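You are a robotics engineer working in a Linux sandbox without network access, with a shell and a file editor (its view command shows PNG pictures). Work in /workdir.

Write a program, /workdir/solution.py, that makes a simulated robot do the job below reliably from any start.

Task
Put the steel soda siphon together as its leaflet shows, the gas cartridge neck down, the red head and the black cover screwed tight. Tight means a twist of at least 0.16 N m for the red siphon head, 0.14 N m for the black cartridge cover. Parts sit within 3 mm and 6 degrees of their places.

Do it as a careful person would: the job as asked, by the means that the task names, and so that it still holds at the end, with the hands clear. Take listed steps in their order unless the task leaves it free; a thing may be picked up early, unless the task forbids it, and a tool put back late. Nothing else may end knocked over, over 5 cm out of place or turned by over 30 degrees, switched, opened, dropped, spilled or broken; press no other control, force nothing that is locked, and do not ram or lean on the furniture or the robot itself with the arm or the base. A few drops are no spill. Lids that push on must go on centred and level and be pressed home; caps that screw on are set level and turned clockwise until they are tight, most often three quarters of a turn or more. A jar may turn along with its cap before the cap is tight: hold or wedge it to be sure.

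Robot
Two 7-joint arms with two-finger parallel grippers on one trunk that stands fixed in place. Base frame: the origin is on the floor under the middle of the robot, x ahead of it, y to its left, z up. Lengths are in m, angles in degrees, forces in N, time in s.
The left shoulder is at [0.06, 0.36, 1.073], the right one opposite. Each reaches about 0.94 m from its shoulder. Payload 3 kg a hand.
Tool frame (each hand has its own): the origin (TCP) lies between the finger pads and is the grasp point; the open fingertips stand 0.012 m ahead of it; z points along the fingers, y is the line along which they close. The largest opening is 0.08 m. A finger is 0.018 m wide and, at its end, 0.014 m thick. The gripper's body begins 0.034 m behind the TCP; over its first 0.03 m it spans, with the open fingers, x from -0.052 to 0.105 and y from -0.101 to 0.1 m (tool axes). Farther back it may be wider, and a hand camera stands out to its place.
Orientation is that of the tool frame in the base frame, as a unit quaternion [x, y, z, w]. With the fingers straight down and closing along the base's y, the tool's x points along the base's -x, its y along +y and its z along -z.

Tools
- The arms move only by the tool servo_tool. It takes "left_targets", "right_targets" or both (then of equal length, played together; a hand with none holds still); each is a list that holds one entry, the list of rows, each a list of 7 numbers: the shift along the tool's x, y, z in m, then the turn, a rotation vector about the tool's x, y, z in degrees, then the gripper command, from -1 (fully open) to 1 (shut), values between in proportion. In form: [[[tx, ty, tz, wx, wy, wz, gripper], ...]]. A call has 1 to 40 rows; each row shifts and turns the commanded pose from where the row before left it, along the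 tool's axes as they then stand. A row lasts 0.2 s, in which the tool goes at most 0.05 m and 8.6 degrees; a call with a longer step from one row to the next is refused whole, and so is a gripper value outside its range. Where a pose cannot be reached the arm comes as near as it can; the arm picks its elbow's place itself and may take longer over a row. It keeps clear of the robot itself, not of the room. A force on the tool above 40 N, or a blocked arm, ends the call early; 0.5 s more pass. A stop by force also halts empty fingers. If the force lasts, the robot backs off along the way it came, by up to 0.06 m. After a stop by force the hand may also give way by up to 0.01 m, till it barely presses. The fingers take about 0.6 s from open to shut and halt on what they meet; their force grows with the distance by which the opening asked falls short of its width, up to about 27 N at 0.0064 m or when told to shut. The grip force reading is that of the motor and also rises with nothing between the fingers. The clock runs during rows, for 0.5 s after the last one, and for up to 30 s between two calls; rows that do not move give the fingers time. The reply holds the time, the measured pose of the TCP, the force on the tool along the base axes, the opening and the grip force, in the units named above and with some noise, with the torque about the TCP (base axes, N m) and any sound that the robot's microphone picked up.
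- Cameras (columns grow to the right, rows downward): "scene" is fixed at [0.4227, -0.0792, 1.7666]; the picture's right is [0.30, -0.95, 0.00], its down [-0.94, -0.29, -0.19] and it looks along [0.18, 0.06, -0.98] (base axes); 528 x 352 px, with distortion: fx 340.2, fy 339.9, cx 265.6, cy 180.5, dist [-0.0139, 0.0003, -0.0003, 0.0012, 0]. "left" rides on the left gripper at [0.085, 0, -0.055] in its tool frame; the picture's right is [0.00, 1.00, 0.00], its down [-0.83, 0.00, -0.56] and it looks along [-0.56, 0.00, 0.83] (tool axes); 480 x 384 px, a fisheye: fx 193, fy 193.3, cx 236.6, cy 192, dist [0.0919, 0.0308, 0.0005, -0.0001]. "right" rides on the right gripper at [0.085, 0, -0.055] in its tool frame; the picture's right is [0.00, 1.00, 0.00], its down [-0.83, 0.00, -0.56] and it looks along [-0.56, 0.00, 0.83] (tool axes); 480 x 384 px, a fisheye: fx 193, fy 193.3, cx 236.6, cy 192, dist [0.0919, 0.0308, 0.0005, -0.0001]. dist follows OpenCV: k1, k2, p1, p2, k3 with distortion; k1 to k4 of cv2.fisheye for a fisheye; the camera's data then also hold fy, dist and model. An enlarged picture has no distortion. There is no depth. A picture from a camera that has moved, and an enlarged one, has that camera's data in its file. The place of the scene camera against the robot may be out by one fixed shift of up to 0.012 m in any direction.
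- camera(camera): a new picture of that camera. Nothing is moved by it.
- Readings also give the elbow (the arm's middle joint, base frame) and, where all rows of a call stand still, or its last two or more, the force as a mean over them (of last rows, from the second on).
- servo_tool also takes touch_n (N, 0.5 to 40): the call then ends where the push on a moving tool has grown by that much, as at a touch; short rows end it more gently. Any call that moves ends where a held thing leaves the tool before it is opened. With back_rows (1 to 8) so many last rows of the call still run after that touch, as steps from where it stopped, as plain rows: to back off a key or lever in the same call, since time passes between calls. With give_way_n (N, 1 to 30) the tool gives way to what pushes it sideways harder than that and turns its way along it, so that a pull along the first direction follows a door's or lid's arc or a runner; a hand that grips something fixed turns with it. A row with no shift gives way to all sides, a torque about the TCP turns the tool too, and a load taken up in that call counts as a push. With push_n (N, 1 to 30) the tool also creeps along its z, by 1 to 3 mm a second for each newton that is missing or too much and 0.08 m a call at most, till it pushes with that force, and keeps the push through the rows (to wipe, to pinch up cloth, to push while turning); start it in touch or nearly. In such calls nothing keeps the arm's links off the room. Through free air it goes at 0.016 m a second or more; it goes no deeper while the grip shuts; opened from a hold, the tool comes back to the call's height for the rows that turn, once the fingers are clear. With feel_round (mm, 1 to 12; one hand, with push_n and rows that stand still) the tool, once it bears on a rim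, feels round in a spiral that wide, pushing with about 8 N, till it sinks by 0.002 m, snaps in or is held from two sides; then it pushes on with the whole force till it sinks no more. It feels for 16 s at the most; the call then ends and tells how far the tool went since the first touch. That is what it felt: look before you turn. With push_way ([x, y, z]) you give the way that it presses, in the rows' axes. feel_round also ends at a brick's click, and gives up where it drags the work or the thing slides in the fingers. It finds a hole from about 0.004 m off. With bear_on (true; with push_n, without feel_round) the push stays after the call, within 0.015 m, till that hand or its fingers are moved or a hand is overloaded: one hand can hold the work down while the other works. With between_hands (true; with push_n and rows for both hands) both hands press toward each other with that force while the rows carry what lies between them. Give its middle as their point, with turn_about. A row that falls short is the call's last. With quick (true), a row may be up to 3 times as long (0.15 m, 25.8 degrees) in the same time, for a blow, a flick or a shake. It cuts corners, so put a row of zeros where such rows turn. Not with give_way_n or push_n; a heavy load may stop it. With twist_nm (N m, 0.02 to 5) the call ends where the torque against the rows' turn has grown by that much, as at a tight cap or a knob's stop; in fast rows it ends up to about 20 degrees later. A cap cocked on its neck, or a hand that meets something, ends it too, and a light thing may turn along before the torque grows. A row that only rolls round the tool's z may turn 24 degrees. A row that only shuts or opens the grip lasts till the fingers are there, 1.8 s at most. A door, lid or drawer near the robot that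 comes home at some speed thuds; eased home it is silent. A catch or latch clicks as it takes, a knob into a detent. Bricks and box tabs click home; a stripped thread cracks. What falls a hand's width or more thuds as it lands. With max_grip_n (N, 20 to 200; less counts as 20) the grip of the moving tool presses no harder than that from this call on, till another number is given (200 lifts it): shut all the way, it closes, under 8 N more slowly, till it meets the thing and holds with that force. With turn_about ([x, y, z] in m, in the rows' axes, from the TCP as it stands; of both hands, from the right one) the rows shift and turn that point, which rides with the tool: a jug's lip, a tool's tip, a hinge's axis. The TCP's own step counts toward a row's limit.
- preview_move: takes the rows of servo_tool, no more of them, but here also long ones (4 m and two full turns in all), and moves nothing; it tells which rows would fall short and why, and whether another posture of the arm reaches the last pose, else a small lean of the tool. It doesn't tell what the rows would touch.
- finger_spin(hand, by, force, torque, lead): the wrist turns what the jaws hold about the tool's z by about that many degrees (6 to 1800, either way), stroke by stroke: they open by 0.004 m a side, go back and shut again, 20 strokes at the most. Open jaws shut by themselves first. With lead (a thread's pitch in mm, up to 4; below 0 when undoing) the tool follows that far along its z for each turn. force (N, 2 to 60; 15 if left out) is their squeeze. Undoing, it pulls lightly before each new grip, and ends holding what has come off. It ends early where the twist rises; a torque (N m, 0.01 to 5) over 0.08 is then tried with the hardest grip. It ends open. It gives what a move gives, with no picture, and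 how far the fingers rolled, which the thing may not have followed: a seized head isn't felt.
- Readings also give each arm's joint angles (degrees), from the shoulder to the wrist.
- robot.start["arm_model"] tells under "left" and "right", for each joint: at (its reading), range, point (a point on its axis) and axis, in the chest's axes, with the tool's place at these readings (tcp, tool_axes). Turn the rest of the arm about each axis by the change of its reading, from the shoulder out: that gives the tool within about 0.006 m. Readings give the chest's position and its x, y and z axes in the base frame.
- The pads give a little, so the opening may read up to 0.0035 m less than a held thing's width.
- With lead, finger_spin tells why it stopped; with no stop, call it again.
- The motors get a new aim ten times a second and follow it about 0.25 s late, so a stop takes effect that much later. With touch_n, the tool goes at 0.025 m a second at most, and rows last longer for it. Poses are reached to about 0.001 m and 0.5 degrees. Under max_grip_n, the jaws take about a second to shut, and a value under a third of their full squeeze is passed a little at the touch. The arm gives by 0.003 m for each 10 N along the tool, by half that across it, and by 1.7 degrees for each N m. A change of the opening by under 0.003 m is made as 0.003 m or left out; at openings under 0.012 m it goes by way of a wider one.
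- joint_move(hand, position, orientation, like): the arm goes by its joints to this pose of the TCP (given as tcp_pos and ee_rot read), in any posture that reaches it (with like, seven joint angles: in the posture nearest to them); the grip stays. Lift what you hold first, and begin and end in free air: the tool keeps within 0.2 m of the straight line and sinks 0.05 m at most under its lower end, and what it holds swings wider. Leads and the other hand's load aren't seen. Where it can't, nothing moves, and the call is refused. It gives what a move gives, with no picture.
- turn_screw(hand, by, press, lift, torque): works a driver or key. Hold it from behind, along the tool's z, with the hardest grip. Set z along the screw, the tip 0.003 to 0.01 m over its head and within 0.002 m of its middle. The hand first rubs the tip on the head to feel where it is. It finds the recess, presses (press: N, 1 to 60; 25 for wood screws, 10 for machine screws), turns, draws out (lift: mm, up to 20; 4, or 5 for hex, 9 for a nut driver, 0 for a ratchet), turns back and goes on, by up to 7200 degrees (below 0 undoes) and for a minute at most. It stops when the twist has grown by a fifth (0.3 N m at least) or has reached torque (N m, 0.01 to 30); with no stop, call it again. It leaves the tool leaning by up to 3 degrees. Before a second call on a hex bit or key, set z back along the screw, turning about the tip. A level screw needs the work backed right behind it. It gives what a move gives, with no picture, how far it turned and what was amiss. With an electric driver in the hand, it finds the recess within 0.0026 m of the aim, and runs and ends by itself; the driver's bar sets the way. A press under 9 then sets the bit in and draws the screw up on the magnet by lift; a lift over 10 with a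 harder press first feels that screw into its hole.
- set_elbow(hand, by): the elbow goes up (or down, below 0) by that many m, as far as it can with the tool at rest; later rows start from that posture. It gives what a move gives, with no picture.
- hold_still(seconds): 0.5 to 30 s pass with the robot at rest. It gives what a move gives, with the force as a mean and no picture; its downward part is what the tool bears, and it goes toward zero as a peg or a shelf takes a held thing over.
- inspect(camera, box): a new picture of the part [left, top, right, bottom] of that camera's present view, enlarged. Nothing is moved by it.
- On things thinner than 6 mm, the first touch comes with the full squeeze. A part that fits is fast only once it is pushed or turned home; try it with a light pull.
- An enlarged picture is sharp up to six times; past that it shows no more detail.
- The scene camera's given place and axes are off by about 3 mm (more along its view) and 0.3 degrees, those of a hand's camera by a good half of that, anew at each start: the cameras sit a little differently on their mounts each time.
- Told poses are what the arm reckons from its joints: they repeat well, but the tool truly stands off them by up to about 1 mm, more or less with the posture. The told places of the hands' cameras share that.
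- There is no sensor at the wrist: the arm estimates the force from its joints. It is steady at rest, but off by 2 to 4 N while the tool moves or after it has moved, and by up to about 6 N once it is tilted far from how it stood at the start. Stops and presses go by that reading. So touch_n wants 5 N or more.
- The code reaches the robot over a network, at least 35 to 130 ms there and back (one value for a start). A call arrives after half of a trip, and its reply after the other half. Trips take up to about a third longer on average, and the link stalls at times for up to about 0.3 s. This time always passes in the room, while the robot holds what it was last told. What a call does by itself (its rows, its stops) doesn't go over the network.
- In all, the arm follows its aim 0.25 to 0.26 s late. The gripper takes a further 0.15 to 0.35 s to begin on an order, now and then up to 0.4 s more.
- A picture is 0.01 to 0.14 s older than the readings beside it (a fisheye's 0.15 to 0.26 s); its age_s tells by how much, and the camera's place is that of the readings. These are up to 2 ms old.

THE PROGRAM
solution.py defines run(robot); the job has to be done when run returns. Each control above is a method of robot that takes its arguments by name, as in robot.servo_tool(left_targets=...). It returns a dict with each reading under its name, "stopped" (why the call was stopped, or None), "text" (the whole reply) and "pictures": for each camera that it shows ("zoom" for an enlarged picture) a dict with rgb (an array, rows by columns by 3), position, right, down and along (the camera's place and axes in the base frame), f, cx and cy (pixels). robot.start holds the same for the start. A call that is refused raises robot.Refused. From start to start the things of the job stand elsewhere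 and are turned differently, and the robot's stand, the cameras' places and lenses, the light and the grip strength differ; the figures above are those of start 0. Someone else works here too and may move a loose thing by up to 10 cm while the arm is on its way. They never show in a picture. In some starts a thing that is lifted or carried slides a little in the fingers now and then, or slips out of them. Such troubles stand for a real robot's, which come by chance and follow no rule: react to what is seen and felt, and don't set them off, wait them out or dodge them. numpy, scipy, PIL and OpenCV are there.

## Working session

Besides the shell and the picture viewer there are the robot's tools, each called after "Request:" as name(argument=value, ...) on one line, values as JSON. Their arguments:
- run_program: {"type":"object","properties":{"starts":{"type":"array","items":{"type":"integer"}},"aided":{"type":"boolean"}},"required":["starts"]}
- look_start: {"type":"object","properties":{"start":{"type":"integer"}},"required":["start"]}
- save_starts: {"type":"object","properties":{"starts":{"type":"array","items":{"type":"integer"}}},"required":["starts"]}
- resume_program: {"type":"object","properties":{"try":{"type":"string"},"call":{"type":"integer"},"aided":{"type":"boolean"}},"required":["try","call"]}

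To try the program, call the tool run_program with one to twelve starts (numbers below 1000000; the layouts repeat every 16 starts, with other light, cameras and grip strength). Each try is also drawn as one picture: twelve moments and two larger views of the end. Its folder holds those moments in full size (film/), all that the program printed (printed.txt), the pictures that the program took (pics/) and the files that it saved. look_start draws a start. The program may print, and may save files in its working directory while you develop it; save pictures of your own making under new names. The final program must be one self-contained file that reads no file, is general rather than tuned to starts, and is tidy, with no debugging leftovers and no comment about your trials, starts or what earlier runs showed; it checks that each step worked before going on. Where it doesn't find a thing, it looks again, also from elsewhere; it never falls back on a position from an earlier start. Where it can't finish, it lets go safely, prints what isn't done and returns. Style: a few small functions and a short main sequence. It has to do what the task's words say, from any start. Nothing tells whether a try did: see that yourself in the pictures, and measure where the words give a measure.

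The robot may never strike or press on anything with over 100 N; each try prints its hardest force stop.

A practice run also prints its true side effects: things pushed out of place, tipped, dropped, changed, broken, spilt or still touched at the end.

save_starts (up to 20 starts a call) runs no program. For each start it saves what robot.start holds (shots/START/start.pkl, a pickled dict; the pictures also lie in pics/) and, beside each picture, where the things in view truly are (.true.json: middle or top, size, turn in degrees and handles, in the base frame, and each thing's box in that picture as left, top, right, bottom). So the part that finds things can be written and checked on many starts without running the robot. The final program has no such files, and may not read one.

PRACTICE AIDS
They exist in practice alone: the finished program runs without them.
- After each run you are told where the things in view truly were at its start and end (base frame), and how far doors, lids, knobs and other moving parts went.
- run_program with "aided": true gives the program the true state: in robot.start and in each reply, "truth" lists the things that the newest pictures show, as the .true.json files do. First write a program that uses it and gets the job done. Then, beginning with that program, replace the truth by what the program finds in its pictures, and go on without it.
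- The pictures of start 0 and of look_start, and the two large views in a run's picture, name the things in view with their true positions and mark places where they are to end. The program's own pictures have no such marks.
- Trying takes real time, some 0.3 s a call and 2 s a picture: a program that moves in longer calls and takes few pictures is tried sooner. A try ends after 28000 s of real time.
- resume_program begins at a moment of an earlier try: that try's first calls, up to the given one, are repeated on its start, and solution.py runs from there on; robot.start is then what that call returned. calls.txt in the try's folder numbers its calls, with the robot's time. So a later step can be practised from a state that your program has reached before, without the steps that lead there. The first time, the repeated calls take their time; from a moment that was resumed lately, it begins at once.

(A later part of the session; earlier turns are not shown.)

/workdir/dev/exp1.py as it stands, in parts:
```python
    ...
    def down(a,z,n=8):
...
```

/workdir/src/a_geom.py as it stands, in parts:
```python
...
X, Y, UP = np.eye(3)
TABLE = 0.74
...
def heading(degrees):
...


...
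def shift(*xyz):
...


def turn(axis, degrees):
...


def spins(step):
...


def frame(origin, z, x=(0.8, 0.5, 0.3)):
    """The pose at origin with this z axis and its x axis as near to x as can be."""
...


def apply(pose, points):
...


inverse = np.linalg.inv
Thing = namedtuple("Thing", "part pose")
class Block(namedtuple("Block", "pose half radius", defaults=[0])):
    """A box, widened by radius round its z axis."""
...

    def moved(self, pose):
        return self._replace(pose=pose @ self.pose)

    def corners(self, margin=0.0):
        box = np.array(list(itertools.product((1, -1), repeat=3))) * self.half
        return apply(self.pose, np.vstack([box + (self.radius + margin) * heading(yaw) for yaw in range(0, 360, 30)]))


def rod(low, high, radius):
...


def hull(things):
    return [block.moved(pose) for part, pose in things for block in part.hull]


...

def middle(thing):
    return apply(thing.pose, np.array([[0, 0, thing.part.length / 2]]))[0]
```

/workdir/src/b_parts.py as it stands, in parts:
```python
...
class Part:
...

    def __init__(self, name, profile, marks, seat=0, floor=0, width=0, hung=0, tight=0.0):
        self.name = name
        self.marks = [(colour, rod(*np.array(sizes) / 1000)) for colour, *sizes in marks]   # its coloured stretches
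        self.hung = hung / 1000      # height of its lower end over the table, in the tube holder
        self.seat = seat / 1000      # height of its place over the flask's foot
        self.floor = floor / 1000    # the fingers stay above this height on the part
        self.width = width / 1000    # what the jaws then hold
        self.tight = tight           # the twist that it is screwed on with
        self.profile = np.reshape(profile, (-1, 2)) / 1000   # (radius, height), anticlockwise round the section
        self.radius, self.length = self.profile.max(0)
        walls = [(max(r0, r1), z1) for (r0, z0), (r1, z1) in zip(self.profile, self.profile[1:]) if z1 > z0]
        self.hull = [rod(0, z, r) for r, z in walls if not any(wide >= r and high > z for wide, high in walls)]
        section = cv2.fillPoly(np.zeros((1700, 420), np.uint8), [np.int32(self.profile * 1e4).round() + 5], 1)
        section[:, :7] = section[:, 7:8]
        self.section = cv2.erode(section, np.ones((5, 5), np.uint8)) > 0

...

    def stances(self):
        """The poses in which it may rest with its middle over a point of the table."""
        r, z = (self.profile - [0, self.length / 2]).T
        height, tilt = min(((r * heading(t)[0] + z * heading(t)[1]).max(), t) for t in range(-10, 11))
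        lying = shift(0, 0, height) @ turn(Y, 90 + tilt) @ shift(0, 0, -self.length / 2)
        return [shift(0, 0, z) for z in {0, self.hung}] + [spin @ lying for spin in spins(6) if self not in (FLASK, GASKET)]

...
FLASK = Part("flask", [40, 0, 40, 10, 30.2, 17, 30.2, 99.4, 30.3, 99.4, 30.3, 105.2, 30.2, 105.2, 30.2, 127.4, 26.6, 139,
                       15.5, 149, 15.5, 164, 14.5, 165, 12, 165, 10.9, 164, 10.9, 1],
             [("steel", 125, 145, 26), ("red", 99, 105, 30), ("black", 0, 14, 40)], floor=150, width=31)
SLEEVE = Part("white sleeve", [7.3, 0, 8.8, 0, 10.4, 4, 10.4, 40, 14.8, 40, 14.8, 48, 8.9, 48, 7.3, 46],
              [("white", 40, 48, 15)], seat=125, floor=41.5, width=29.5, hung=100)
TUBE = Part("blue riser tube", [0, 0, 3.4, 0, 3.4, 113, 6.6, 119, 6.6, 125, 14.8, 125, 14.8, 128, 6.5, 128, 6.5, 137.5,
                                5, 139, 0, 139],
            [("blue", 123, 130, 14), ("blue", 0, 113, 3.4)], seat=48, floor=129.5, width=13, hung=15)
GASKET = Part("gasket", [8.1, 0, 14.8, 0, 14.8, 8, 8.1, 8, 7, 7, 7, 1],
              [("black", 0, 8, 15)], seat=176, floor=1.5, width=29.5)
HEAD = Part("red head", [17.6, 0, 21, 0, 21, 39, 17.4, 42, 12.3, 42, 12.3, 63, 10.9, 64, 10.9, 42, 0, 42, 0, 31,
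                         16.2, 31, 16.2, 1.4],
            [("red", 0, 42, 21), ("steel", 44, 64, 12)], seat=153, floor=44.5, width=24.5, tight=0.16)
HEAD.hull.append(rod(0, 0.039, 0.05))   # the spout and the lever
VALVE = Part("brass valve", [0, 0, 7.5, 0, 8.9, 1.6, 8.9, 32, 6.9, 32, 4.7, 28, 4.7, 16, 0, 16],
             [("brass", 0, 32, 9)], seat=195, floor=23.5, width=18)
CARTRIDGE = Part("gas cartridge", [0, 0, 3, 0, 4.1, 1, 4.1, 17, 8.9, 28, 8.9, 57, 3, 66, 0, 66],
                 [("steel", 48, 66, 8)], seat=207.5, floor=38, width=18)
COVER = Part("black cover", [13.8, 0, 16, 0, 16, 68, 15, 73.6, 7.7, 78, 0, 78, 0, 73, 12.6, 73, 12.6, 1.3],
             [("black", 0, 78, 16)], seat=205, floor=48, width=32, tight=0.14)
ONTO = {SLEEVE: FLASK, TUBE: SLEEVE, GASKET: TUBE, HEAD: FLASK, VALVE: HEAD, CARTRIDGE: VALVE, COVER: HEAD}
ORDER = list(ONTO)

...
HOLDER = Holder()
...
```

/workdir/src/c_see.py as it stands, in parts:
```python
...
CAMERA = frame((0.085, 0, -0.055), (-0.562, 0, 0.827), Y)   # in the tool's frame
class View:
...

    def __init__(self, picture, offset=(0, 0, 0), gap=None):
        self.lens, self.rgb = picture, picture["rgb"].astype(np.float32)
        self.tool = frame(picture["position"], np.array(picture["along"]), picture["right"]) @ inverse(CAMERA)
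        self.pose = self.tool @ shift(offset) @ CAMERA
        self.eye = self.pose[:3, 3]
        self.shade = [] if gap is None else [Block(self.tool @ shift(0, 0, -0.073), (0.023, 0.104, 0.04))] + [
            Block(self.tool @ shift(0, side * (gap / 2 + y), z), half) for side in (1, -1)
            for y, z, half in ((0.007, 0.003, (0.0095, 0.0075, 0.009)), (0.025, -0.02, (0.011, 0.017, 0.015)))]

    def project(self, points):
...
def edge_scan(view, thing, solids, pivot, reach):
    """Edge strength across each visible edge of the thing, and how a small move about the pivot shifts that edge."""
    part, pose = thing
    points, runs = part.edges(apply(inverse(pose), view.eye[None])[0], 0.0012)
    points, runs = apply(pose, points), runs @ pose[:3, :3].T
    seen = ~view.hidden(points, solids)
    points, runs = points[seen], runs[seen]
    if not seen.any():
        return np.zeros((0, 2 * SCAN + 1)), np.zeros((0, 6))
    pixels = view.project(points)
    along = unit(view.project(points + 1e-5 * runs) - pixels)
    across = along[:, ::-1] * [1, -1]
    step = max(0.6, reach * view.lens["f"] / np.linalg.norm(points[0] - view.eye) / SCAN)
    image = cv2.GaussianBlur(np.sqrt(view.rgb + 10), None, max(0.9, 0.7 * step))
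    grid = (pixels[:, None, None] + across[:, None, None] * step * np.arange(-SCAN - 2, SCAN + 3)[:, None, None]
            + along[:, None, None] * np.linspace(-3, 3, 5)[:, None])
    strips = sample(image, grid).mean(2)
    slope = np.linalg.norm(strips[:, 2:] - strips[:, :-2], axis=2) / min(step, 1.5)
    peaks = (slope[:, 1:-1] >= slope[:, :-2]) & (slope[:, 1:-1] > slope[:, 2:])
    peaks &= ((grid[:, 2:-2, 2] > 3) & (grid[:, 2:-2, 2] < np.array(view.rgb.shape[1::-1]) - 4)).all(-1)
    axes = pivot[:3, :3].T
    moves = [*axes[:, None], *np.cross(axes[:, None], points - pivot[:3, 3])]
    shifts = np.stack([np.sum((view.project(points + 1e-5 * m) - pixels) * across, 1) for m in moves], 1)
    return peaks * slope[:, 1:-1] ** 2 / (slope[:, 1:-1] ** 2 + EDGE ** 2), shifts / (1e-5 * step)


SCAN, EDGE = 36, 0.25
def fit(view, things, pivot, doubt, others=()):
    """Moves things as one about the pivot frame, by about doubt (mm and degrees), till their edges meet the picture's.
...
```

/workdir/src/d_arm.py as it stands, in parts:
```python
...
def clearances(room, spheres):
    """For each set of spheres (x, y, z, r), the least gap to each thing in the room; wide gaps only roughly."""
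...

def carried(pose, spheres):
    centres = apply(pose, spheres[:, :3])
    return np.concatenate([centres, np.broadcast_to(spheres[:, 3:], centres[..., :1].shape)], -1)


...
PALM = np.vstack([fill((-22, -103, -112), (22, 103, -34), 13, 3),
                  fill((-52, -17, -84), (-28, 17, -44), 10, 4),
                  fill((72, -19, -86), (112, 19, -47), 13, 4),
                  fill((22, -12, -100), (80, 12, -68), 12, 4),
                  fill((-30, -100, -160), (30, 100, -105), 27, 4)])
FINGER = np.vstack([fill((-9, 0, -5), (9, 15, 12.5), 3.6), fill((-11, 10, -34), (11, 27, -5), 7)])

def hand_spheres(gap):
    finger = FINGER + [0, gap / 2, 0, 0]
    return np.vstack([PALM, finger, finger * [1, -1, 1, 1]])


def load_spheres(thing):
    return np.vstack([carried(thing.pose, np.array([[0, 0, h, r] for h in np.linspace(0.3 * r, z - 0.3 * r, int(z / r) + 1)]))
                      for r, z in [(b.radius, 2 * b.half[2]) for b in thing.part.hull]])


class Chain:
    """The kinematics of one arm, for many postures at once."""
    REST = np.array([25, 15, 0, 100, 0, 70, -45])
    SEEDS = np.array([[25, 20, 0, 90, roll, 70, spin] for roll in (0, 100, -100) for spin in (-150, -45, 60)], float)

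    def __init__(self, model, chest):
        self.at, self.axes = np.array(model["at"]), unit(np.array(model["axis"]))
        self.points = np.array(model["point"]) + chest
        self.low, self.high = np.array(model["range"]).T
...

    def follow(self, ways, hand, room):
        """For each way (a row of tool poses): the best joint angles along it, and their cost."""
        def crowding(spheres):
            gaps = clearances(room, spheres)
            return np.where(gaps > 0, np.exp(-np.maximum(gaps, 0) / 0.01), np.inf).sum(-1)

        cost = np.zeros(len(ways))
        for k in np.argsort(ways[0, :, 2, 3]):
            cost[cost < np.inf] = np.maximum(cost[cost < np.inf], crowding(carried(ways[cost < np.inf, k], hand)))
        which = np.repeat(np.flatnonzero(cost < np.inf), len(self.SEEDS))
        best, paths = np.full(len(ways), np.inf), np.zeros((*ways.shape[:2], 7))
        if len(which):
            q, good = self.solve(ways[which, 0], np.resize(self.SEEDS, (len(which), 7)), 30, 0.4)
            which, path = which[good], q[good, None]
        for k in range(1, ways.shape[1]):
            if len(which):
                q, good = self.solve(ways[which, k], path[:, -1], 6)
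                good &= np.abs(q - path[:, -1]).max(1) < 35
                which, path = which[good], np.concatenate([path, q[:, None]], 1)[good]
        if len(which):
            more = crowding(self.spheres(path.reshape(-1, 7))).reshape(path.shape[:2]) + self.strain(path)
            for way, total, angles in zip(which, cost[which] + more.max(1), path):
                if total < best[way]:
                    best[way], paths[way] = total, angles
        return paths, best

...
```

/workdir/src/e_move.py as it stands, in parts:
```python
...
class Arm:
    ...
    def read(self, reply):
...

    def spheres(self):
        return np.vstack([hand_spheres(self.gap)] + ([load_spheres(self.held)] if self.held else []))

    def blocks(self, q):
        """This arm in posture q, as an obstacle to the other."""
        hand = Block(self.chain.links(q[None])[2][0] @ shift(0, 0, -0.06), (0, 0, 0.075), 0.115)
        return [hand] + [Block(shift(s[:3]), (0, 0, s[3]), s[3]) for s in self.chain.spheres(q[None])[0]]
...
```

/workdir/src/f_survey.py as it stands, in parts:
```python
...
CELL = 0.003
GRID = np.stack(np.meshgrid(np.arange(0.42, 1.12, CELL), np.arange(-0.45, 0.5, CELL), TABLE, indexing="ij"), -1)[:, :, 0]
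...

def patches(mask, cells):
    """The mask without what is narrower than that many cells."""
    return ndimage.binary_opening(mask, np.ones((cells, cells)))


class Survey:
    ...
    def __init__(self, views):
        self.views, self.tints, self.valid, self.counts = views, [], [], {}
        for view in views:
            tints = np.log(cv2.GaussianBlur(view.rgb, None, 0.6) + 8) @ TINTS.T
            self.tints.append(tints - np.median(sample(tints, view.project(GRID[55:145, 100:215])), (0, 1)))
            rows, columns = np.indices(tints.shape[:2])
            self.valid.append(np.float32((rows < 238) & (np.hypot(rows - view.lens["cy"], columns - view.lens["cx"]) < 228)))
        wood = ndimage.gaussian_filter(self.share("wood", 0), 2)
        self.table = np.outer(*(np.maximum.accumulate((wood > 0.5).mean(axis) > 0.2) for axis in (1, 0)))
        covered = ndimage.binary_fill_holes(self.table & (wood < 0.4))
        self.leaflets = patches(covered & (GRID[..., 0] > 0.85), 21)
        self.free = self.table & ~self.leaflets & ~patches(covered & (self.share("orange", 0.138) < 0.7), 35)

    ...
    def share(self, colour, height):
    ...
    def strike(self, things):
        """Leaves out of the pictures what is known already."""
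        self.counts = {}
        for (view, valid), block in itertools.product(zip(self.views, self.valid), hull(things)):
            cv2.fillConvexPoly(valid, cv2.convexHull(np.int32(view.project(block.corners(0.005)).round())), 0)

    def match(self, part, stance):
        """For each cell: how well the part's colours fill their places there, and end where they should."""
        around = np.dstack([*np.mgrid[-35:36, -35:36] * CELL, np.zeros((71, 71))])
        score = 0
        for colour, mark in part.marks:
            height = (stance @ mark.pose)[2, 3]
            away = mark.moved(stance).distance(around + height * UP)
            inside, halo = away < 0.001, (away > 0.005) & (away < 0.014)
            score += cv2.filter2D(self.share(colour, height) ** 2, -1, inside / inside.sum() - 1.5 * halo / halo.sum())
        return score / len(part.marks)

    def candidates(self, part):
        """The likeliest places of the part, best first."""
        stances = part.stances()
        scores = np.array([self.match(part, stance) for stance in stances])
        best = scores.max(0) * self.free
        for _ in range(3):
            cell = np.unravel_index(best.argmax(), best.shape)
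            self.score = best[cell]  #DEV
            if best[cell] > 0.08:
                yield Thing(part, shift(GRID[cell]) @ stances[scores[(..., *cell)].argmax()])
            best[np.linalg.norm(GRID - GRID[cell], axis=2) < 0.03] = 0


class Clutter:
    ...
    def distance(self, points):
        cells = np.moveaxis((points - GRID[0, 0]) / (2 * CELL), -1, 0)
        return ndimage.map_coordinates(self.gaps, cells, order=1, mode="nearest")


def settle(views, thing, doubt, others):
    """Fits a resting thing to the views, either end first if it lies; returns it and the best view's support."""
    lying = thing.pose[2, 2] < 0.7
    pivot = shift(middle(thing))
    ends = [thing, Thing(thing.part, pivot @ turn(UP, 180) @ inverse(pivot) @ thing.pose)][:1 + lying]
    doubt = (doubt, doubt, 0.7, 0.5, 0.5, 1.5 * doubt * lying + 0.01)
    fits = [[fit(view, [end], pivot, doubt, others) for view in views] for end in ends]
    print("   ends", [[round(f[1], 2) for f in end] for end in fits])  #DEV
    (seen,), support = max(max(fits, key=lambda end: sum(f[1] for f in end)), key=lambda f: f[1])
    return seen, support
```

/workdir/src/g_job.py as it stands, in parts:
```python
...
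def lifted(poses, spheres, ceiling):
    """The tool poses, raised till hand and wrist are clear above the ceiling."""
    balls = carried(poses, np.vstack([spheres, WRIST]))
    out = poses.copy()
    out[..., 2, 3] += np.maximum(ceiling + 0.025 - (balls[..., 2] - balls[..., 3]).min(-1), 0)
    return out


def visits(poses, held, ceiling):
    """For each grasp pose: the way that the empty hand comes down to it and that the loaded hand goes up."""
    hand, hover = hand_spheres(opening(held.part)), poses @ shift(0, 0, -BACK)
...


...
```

```bash
cd /workdir && python3 - <<'E'
s=open('src/b_parts.py').read()
s=s.replace("seat=0, floor=0, width=0, hung=0, tight=0.0):","seat=0, floor=0, width=0, span=0, play=0, hung=0, tight=0.0):")
s=s.replace("        self.tight = tight ","""        self.span = span / 1000      # the opening with which the fingertips press on its top
        self.play = play / 1000      # how far over its place it may rest before it is pressed or screwed home
        self.tight = tight """)
s=s.replace("""        section = cv2.fillPoly""","""        section = cv2.fillPoly""")
s=s.replace("seat=125, floor=41.5, width=29.5, hung=100)","seat=125, floor=41.5, width=29.5, span=17, play=15, hung=100)")
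s=s.replace("seat=48, floor=129.5, width=13, hung=15)","seat=48, floor=129.5, width=13, play=15, hung=15)")
s=s.replace("seat=176, floor=1.5, width=29.5)","seat=176, floor=1.5, width=29.5, span=17, play=10)")
s=s.replace("seat=153, floor=44.5, width=24.5, tight=0.16)","seat=153, floor=44.5, width=24.5, span=17, play=11, tight=0.16)")
s=s.replace("seat=195, floor=23.5, width=18)","seat=195, floor=23.5, width=18, span=12, play=15)")
s=s.replace("seat=207.5, floor=38, width=18)","seat=207.5, floor=38, width=18, play=15)")
s=s.replace("seat=205, floor=48, width=32, tight=0.14)","seat=205, floor=48, width=32, play=9, tight=0.14)")
s=s.replace("ONTO = {SLEEVE: FLASK, TUBE: SLEEVE, GASKET: TUBE, HEAD: FLASK, VALVE: HEAD, CARTRIDGE: VALVE, COVER: HEAD}\nORDER = list(ONTO)","ORDER = [SLEEVE, TUBE, GASKET, HEAD, VALVE, CARTRIDGE, COVER]")
s=s.replace('''    def stances(self):
        """The poses''','''    def spheres(self):
        return np.array([[0, 0, z, rod.radius] for rod in self.hull for z in np.linspace(
            0.3 * rod.radius, 2 * rod.half[2] - 0.3 * rod.radius, int(2 * rod.half[2] / rod.radius) + 1)])

    def stances(self):
        """The poses''')
s=s.replace('''    def stances(self):
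        return spins(3)''','''    def spheres(self):
        return np.array([[x, 0, 0.04, 0.046] for x in (-0.03, 0, 0.03)])

    def stances(self):
        return spins(3)''')
open('src/b_parts.py','w').write(s)

s=open('src/a_geom.py').read()
s=s.replace('''def hull(things):
    return [block.moved(pose) for part, pose in things for block in part.hull]''','''def hull(things, margin=0.0):
    return [Block(pose @ block.pose, block.half, block.radius + margin) for part, pose in things for block in part.hull]''')
s=s.replace('''    def corners(self, margin=0.0):''','''    def corners(self):''').replace("box + (self.radius + margin) * heading(yaw)","box + self.radius * heading(yaw)")
s=s.replace('''    def moved(self, pose):
        return self._replace(pose=pose @ self.pose)

''','')
s=s.replace('''def middle(thing):''','''def upright(pose):
    return pose[2, 2] > 0.7


def middle(thing):''')
open('src/a_geom.py','w').write(s)

s=open('src/c_see.py').read()
s=s.replace("step = max(0.6, reach * view.lens[\"f\"] / np.linalg.norm(points[0] - view.eye) / SCAN)","step = max(0.6, max(reach / SCAN, 0.00007) * view.lens[\"f\"] / np.linalg.norm(points[0] - view.eye))")
s=s.replace('''    def __init__(self, picture, offset=(0, 0, 0), gap=None):
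        self.lens, self.rgb = picture, picture["rgb"].astype(np.float32)
        self.tool = frame(picture["position"], np.array(picture["along"]), picture["right"]) @ inverse(CAMERA)
''','''    def __init__(self, picture, offset=(0, 0, 0), gap=None, tool=None):
        self.lens, self.rgb = picture, picture["rgb"].astype(np.float32)
        told = frame(picture["position"], np.array(picture["along"]), picture["right"]) @ inverse(CAMERA)
        self.tool = told if tool is None else tool
''')
open('src/c_see.py','w').write(s)

s=open('src/d_arm.py').read()
a=s.index('def load_spheres'); b=s.index('class Chain')
s=s[:a]+s[b:]
s=s.replace('''def carried(''','''def crowding(room, spheres):
    """A cost for each set of spheres that grows as they near the room's things, without end where they touch."""
    gaps = clearances(room, spheres)
    return np.where(gaps > 0, np.exp(-np.maximum(gaps, 0) / 0.01), np.inf).sum(-1)


def carried(''')
s=s.replace('''        def crowding(spheres):
            gaps = clearances(room, spheres)
            return np.where(gaps > 0, np.exp(-np.maximum(gaps, 0) / 0.01), np.inf).sum(-1)

''','').replace("crowding(carried(ways","crowding(room, carried(ways").replace("crowding(self.spheres(","crowding(room, self.spheres(")
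s=s.replace('''def hand_spheres(gap):
    finger = FINGER + [0, gap / 2, 0, 0]
    return np.vstack([PALM, finger, finger * [1, -1, 1, 1]])''','''def hand_spheres(gap, held=None):
    finger = FINGER + [0, gap / 2, 0, 0]
    load = [carried(held.pose, held.part.spheres())] if held else []
    return np.vstack([PALM, finger, finger * [1, -1, 1, 1], *load])''')
open('src/d_arm.py','w').write(s)

s=open('src/e_move.py').read()
s=s.replace("np.vstack([hand_spheres(self.gap)] + ([load_spheres(self.held)] if self.held else []))","hand_spheres(self.gap, self.held)")
open('src/e_move.py','w').write(s)

s=open('src/f_survey.py').read()
s=s.replace("hull(things)):\n            cv2.fillConvexPoly(valid, cv2.convexHull(np.int32(view.project(block.corners(0.005))","hull(things, 0.005)):\n            cv2.fillConvexPoly(valid, cv2.convexHull(np.int32(view.project(block.corners())")
s=s.replace("away = mark.moved(stance).distance(around + height * UP)","away = mark.distance(apply(inverse(stance), around + height * UP))")
s=s.replace("        return score / len(part.marks)","        return score / len(part.marks) * (1.5 if stance[2, 3] > 0.05 else 1)")
s=s.replace('patches(covered & (self.share("orange", 0.138) < 0.7), 35)','patches(covered, 35)').replace("for _ in range(3):","for _ in range(4):")
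a=s.index('def settle(')
s=s[:a]+'''def settle(views, things, doubt, others):
    """Fits resting things to the views, a lying one either end first; returns its pose and the best view's support."""
    pivot, lying = shift(middle(things[0])), not upright(things[0].pose)
    ends = [[Thing(part, pivot @ spin @ inverse(pivot) @ pose) for part, pose in things] for spin in spins(180)[:1 + lying]]
    fits = [[fit(view, end, pivot, (doubt, doubt, 1, 0.5, 0.5, 1.5 * doubt * lying), others) for view in views] for end in ends]
    seen, support = max(max(fits, key=lambda end: sum(f[1] for f in end)), key=lambda f: f[1])
    moved = inverse(pivot) @ seen[0].pose @ inverse(things[0].pose) @ pivot
    return pivot @ frame(moved[:3, 3] * [1, 1, 0], UP, moved[:3, 0]) @ inverse(pivot) @ things[0].pose, support
'''
open('src/f_survey.py','w').write(s)
E
cat > src/g_plan.py <<'E'


# ---------------------------------------------------------------- planning

BACK = 0.06                                 # how far before a grasp the hand stops to look
WRIST = np.array([[0, 0, -0.25, 0.075]])
TOP = Block(shift(0.9, 0, TABLE - 0.1), (0.44, 0.7, 0.1))
Visit = namedtuple("Visit", "cost arm held way path")


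def opening(part):
    return part.width + 0.018


def grasp(part, lean, depth=0.0035):
    """The part in the tool's frame, when the tool leans that far from the part's axis."""
    half_pad = 0.009 * np.abs(heading(lean)).sum()
    return Thing(part, inverse(shift(0, 0, part.floor + half_pad) @ turn(Y, 180 - lean) @ shift(0, 0, -depth)))


def grasps(thing):
    """The ways to hold a resting thing, each with a cost."""
    part, depths = thing.part, (0.0035,) if upright(thing.pose) else (0.0035, 0.007)
    found = [(200 * (depth - 0.0035) + 0.004 * max(-lean, 0), grasp(part, lean, depth))
             for lean in range(-90, 91, 15) for depth in depths]
    if part is COVER and not upright(thing.pose):   # a plain tube can be taken by its other end, too
        found += [(cost + 0.2, Thing(part, held.pose @ shift(0, 0, part.length) @ turn(Y, 180))) for cost, held in found]
    return found


def mountable(held):
    """Whether the hand's camera is still above the siphon when a part is brought to it in this grasp."""
    return -50 < np.degrees(np.arctan2(held.pose[0, 2], -held.pose[2, 2])) < 95


def rolls(thing):
    """The thing's pose turned about its own axis, in the ways that fingers can follow."""
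    if upright(thing.pose):
        return thing.pose @ spins(180 if thing.part is HOLDER else 15)
    level = frame(thing.pose[:3, 3], thing.pose[:3, 2], UP)
    return level @ np.array([turn(UP, half + roll) for half in (0, 180) for roll in (-16, -8, 0, 8, 16)])


def lifted(poses, spheres, ceiling):
    """The tool poses, raised till hand and wrist are clear above the ceiling."""
    balls = carried(poses, np.vstack([spheres, WRIST]))
    out = poses.copy()
    out[..., 2, 3] += np.maximum(ceiling + 0.025 - (balls[..., 2] - balls[..., 3]).min(-1), 0)
    return out


def approaches(poses, held, ceiling):
    """For each grasp pose: the way that the empty hand comes down to it and that the loaded hand goes up."""
    gap, hover = opening(held.part), poses @ shift(0, 0, -BACK)
    empty, loaded = lifted(hover, hand_spheres(gap), ceiling), lifted(poses, hand_spheres(gap, held), ceiling)
    return np.stack([empty, (empty + hover) / 2, hover, poses, (poses + loaded) / 2, loaded], 1)


def swept(visit):
    """Spheres round the hand and the arm, at each pose of a visit."""
    hand = carried(visit.way, hand_spheres(opening(visit.held.part)))
    return np.concatenate([hand, visit.arm.chain.spheres(visit.path)], 1)


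def cheapest(options):
    return min(options, key=lambda option: option[0], default=None)


class World:
    """What is known of the table, and the plans that follow from it."""

    def __init__(self, arms):
        self.arms = arms
        self.places = {}     # the poses of the flask, the holder and the loose parts
        self.mounted = []    # the parts on the flask
        self.clutter = Block(shift(1.1, 0, 0.8), (0.2, 1, 0.25))   # till it is seen: all that may stand at the back

    def group(self, part, pose, mounted=None):
        """The thing at that pose, with all that is mounted on it."""
        riders = (self.mounted if mounted is None else mounted) if part is FLASK else []
        return [Thing(part, pose)] + [Thing(rider, pose @ shift(0, 0, rider.seat)) for rider in riders]

    def things(self, *but):
        return [thing for place in self.places.items() for thing in self.group(*place) if thing.part not in but]

    def seat(self, part):
        return Thing(part, self.places[FLASK] @ shift(0, 0, part.seat))

    def ceiling(self):
        return max([0.91] + [block.corners()[:, 2].max() for block in hull(self.things())])

    def room(self, arm, things):
        return [TOP, self.clutter, *hull(things, 0.004), *arm.other.blocks(arm.other.rest)]

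    def visits(self, arms, holds, thing, obstacles):
        """All the ways for these arms to come to the thing with one of these grasps, cheapest first."""
        poses, ceiling, found = rolls(thing), self.ceiling(), []
        ways = np.vstack([approaches(poses @ inverse(held.pose), held, ceiling) for cost, held in holds])
        for arm in arms:
            paths, costs = arm.chain.follow(ways, hand_spheres(opening(thing.part)), self.room(arm, obstacles))
            costs += np.repeat([cost for cost, held in holds], len(poses)) + 0.6 * (1 + ways[:, 3, 2, 2])
            found += [Visit(costs[k], arm, holds[k // len(poses)][1], ways[k], paths[k]) for k in np.flatnonzero(costs < np.inf)]
        return sorted(found, key=lambda visit: visit.cost)

    def picks(self, thing, obstacles=None):
        return self.visits(self.arms, grasps(thing), thing, self.things(thing.part) if obstacles is None else obstacles)

    def delivery(self, arm, held):
        """The best way to bring a held part to its place on the siphon, if there is one."""
        goal = Thing(held.part, shift(0.003 * UP) @ self.seat(held.part).pose)
        return cheapest(self.visits([arm], [(0, held)], goal, self.things(held.part)))

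    def direct(self, thing):
        """The best way to take the thing such that it can be mounted in that grasp, if there is one."""
        options, tried = [], set()
        for pick in self.picks(thing):
            if options and pick.cost + 0.3 > cheapest(options).cost:
                break
            if mountable(pick.held) and (pick.arm, id(pick.held)) not in tried:
                tried.add((pick.arm, id(pick.held)))
                if delivery := self.delivery(pick.arm, pick.held):
                    options.append(pick._replace(cost=pick.cost + delivery.cost))
        return cheapest(options)

    def space(self, things, height):
        """For each cell: how far it is from the table's edge and from all that is higher than height."""
        taken = ~self.clutter.table | (self.clutter.heights > height)
        for block in hull(things):
            if block.corners()[:, 2].max() > TABLE + height:
                taken = cv2.fillConvexPoly(np.uint8(taken), cv2.convexHull(np.int32(cells(block.corners())[:, ::-1])), 1) > 0
        return ndimage.distance_transform_edt(~taken, CELL)

    def awkward(self, points):
        """A cost for places on the table that the arms reach badly."""
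        near, far = np.sort([np.linalg.norm((points - arm.chain.points[0])[..., :2], axis=-1) for arm in self.arms], 0)
        return np.exp((near - 0.76) / 0.02) + np.exp((far - 0.82) / 0.04)

    def rests(self, part):
        """Roomy places to lay a part down."""
        space = self.space(self.things(part), 0)
        tall = self.space(self.things(part), 0.05)
        costs = self.awkward(GRID) - 20 * np.minimum(tall, 0.16) - 20 * np.minimum(space, 0.08) + 99 * (space < 0.05)
        for _ in range(3):
            spot = GRID.reshape(-1, 3)[costs.argmin()]
            costs[np.linalg.norm(GRID - spot, axis=2) < 0.06] = np.inf
            standing = [np.eye(4)] if part is not TUBE else []
            for stance in standing + [pose for pose in part.stances() if not upright(pose)][::6]:
                yield Thing(part, shift(spot) @ stance)

    def wishes(self, part, mover):
        """The costs and the swept spheres of the best ways to take a part, were the mover not there."""
        index = ORDER.index(part)
        later = [Thing(p, self.places[p]) for p in ORDER[index + 1:] if p in self.places]
        picks = self.picks(Thing(part, self.places[part]), later)
        if picks:
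            other = FLASK if mover is HOLDER else HOLDER
            spheres = np.array([swept(pick) for pick in picks])
            costs = np.minimum(crowding(hull(self.group(other, self.places[other], ORDER[:index]), 0.004), spheres).max(1), 4)
            costs += [pick.cost + 1.5 * (not mountable(pick.held)) for pick in picks]
            best = costs.argsort()[:40]
            yield ORDER[:index], costs[best], spheres[best, 1:5]

    def shoves(self, mover, parts):
        """Better places for the flask or the holder, with room to take these parts: (cost, shift, lift), best first."""
        wishes = [wish for part in parts for wish in self.wishes(part, mover)]
        pose, reach = self.places[mover], 0.04 if mover is HOLDER else 0.4

        def hindrance(step):
            gaps = [costs + crowding(hull(self.group(mover, shift(step) @ pose, mounted), 0.006), spheres).max(1)
                    for mounted, costs, spheres in wishes]
            return sum(min(gap.min(), 12) for gap in gaps) + (mover is FLASK) * self.awkward(pose[:3, 3] + step)

        ticks = np.arange(-reach, reach + 1e-6, min(reach / 5, 0.02))
        steps = np.array([(x, y, 0) for x in ticks for y in ticks if 0 < np.hypot(x, y) <= reach])
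        discs, others = carried(pose, mover.spheres()), self.things(mover, *(self.mounted if mover is FLASK else []))
        lines = cells(discs[:, :3] + np.linspace(0, steps, 25)[..., None, :])
        gaps = [(ndimage.map_coordinates(self.space(others, height), np.moveaxis(lines, -1, 0), order=1) - discs[:, 3]).min(-1)
                for height in (0, 0.044)]
        low, high = [gap.min(0) > np.minimum(gap[0] - 0.002, 0.008) for gap in gaps]
        usable = high & (gaps[0][-1] > (0.015 if mover is FLASK else 0.002))
        now = hindrance(np.zeros(3))
        found = [(hindrance(step) + 1 + np.linalg.norm(step) + 1.5 * (not clear), step, 0.012 if clear else 0.054)
                 for step, clear in zip(steps[usable], low[usable])]
        print("  shoves", mover.name, "now", round(now, 1), "best", cheapest(found), len(found))  #DEV
        return sorted((option for option in found if option[0] < now), key=lambda option: option[0])

    def carry(self, mover, parts):
        """The visit, the shift and the lift that take the flask or the holder to a better place, if there is one."""
        handle = self.seat(HEAD) if mover is FLASK and HEAD in self.mounted else Thing(mover, self.places[mover])
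        shoves = self.shoves(mover, parts)
        picks = self.picks(handle)[:24] if shoves else []
        for (cost, step, lift), pick in itertools.product(shoves[:12], picks):
            way = np.array([shift(share * step + lift * UP) @ pick.way[3] for share in np.linspace(0, 1, 6)]
                           + [shift(step) @ pose for pose in pick.way[3::-1]])
            room = self.room(pick.arm, self.things(mover, *(self.mounted if mover is FLASK else [])))
            if pick.arm.chain.follow(way[None], hand_spheres(opening(handle.part)), room, pick.path[3:4])[1][0] < pick.cost + 2:
                return pick, step, lift
E
python3 - <<'E'
s=open('/workdir/src/d_arm.py').read()
s=s.replace("def follow(self, ways, hand, room):","def follow(self, ways, hand, room, seeds=SEEDS):").replace("len(self.SEEDS))","len(seeds))").replace("np.resize(self.SEEDS,","np.resize(seeds,")
open('/workdir/src/d_arm.py','w').write(s)
s=open('/workdir/src/f_survey.py').read()
s=s.replace('''def patches(''','''def cells(points):
    return (points - GRID[0, 0])[..., :2] / CELL


def patches(''')
s=s.replace('''        cells = np.moveaxis((points - GRID[0, 0]) / (2 * CELL), -1, 0)
        return ndimage.map_coordinates(self.gaps, cells, order=1, mode="nearest")''','''        at = np.moveaxis((points - GRID[0, 0]) / (2 * CELL), -1, 0)
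        return ndimage.map_coordinates(self.gaps, at, order=1, mode="nearest")''')
open('/workdir/src/f_survey.py','w').write(s)
E
python3 - <<'E'
import sys; sys.path.insert(0,'/workdir/dev')
import numpy as np
for f in 'a_geom b_parts c_see d_arm e_move f_survey g_plan'.split(): exec(open(f'/workdir/src/{f}.py').read())
for l in (-45,0,45,90): h=grasp(COVER,l); print(l,np.degrees(np.arctan2(h.pose[0, 2], -h.pose[2, 2])), inverse(h.pose)[:3,0].round(2))
E
```

```text
-45 45.0 [-0.71  0.    0.71]
0 -7.016709298534876e-15 [-1.  0. -0.]
45 -45.000000000000014 [-0.71  0.   -0.71]
90 -90.00000000000001 [ 0.  0. -1.]
```

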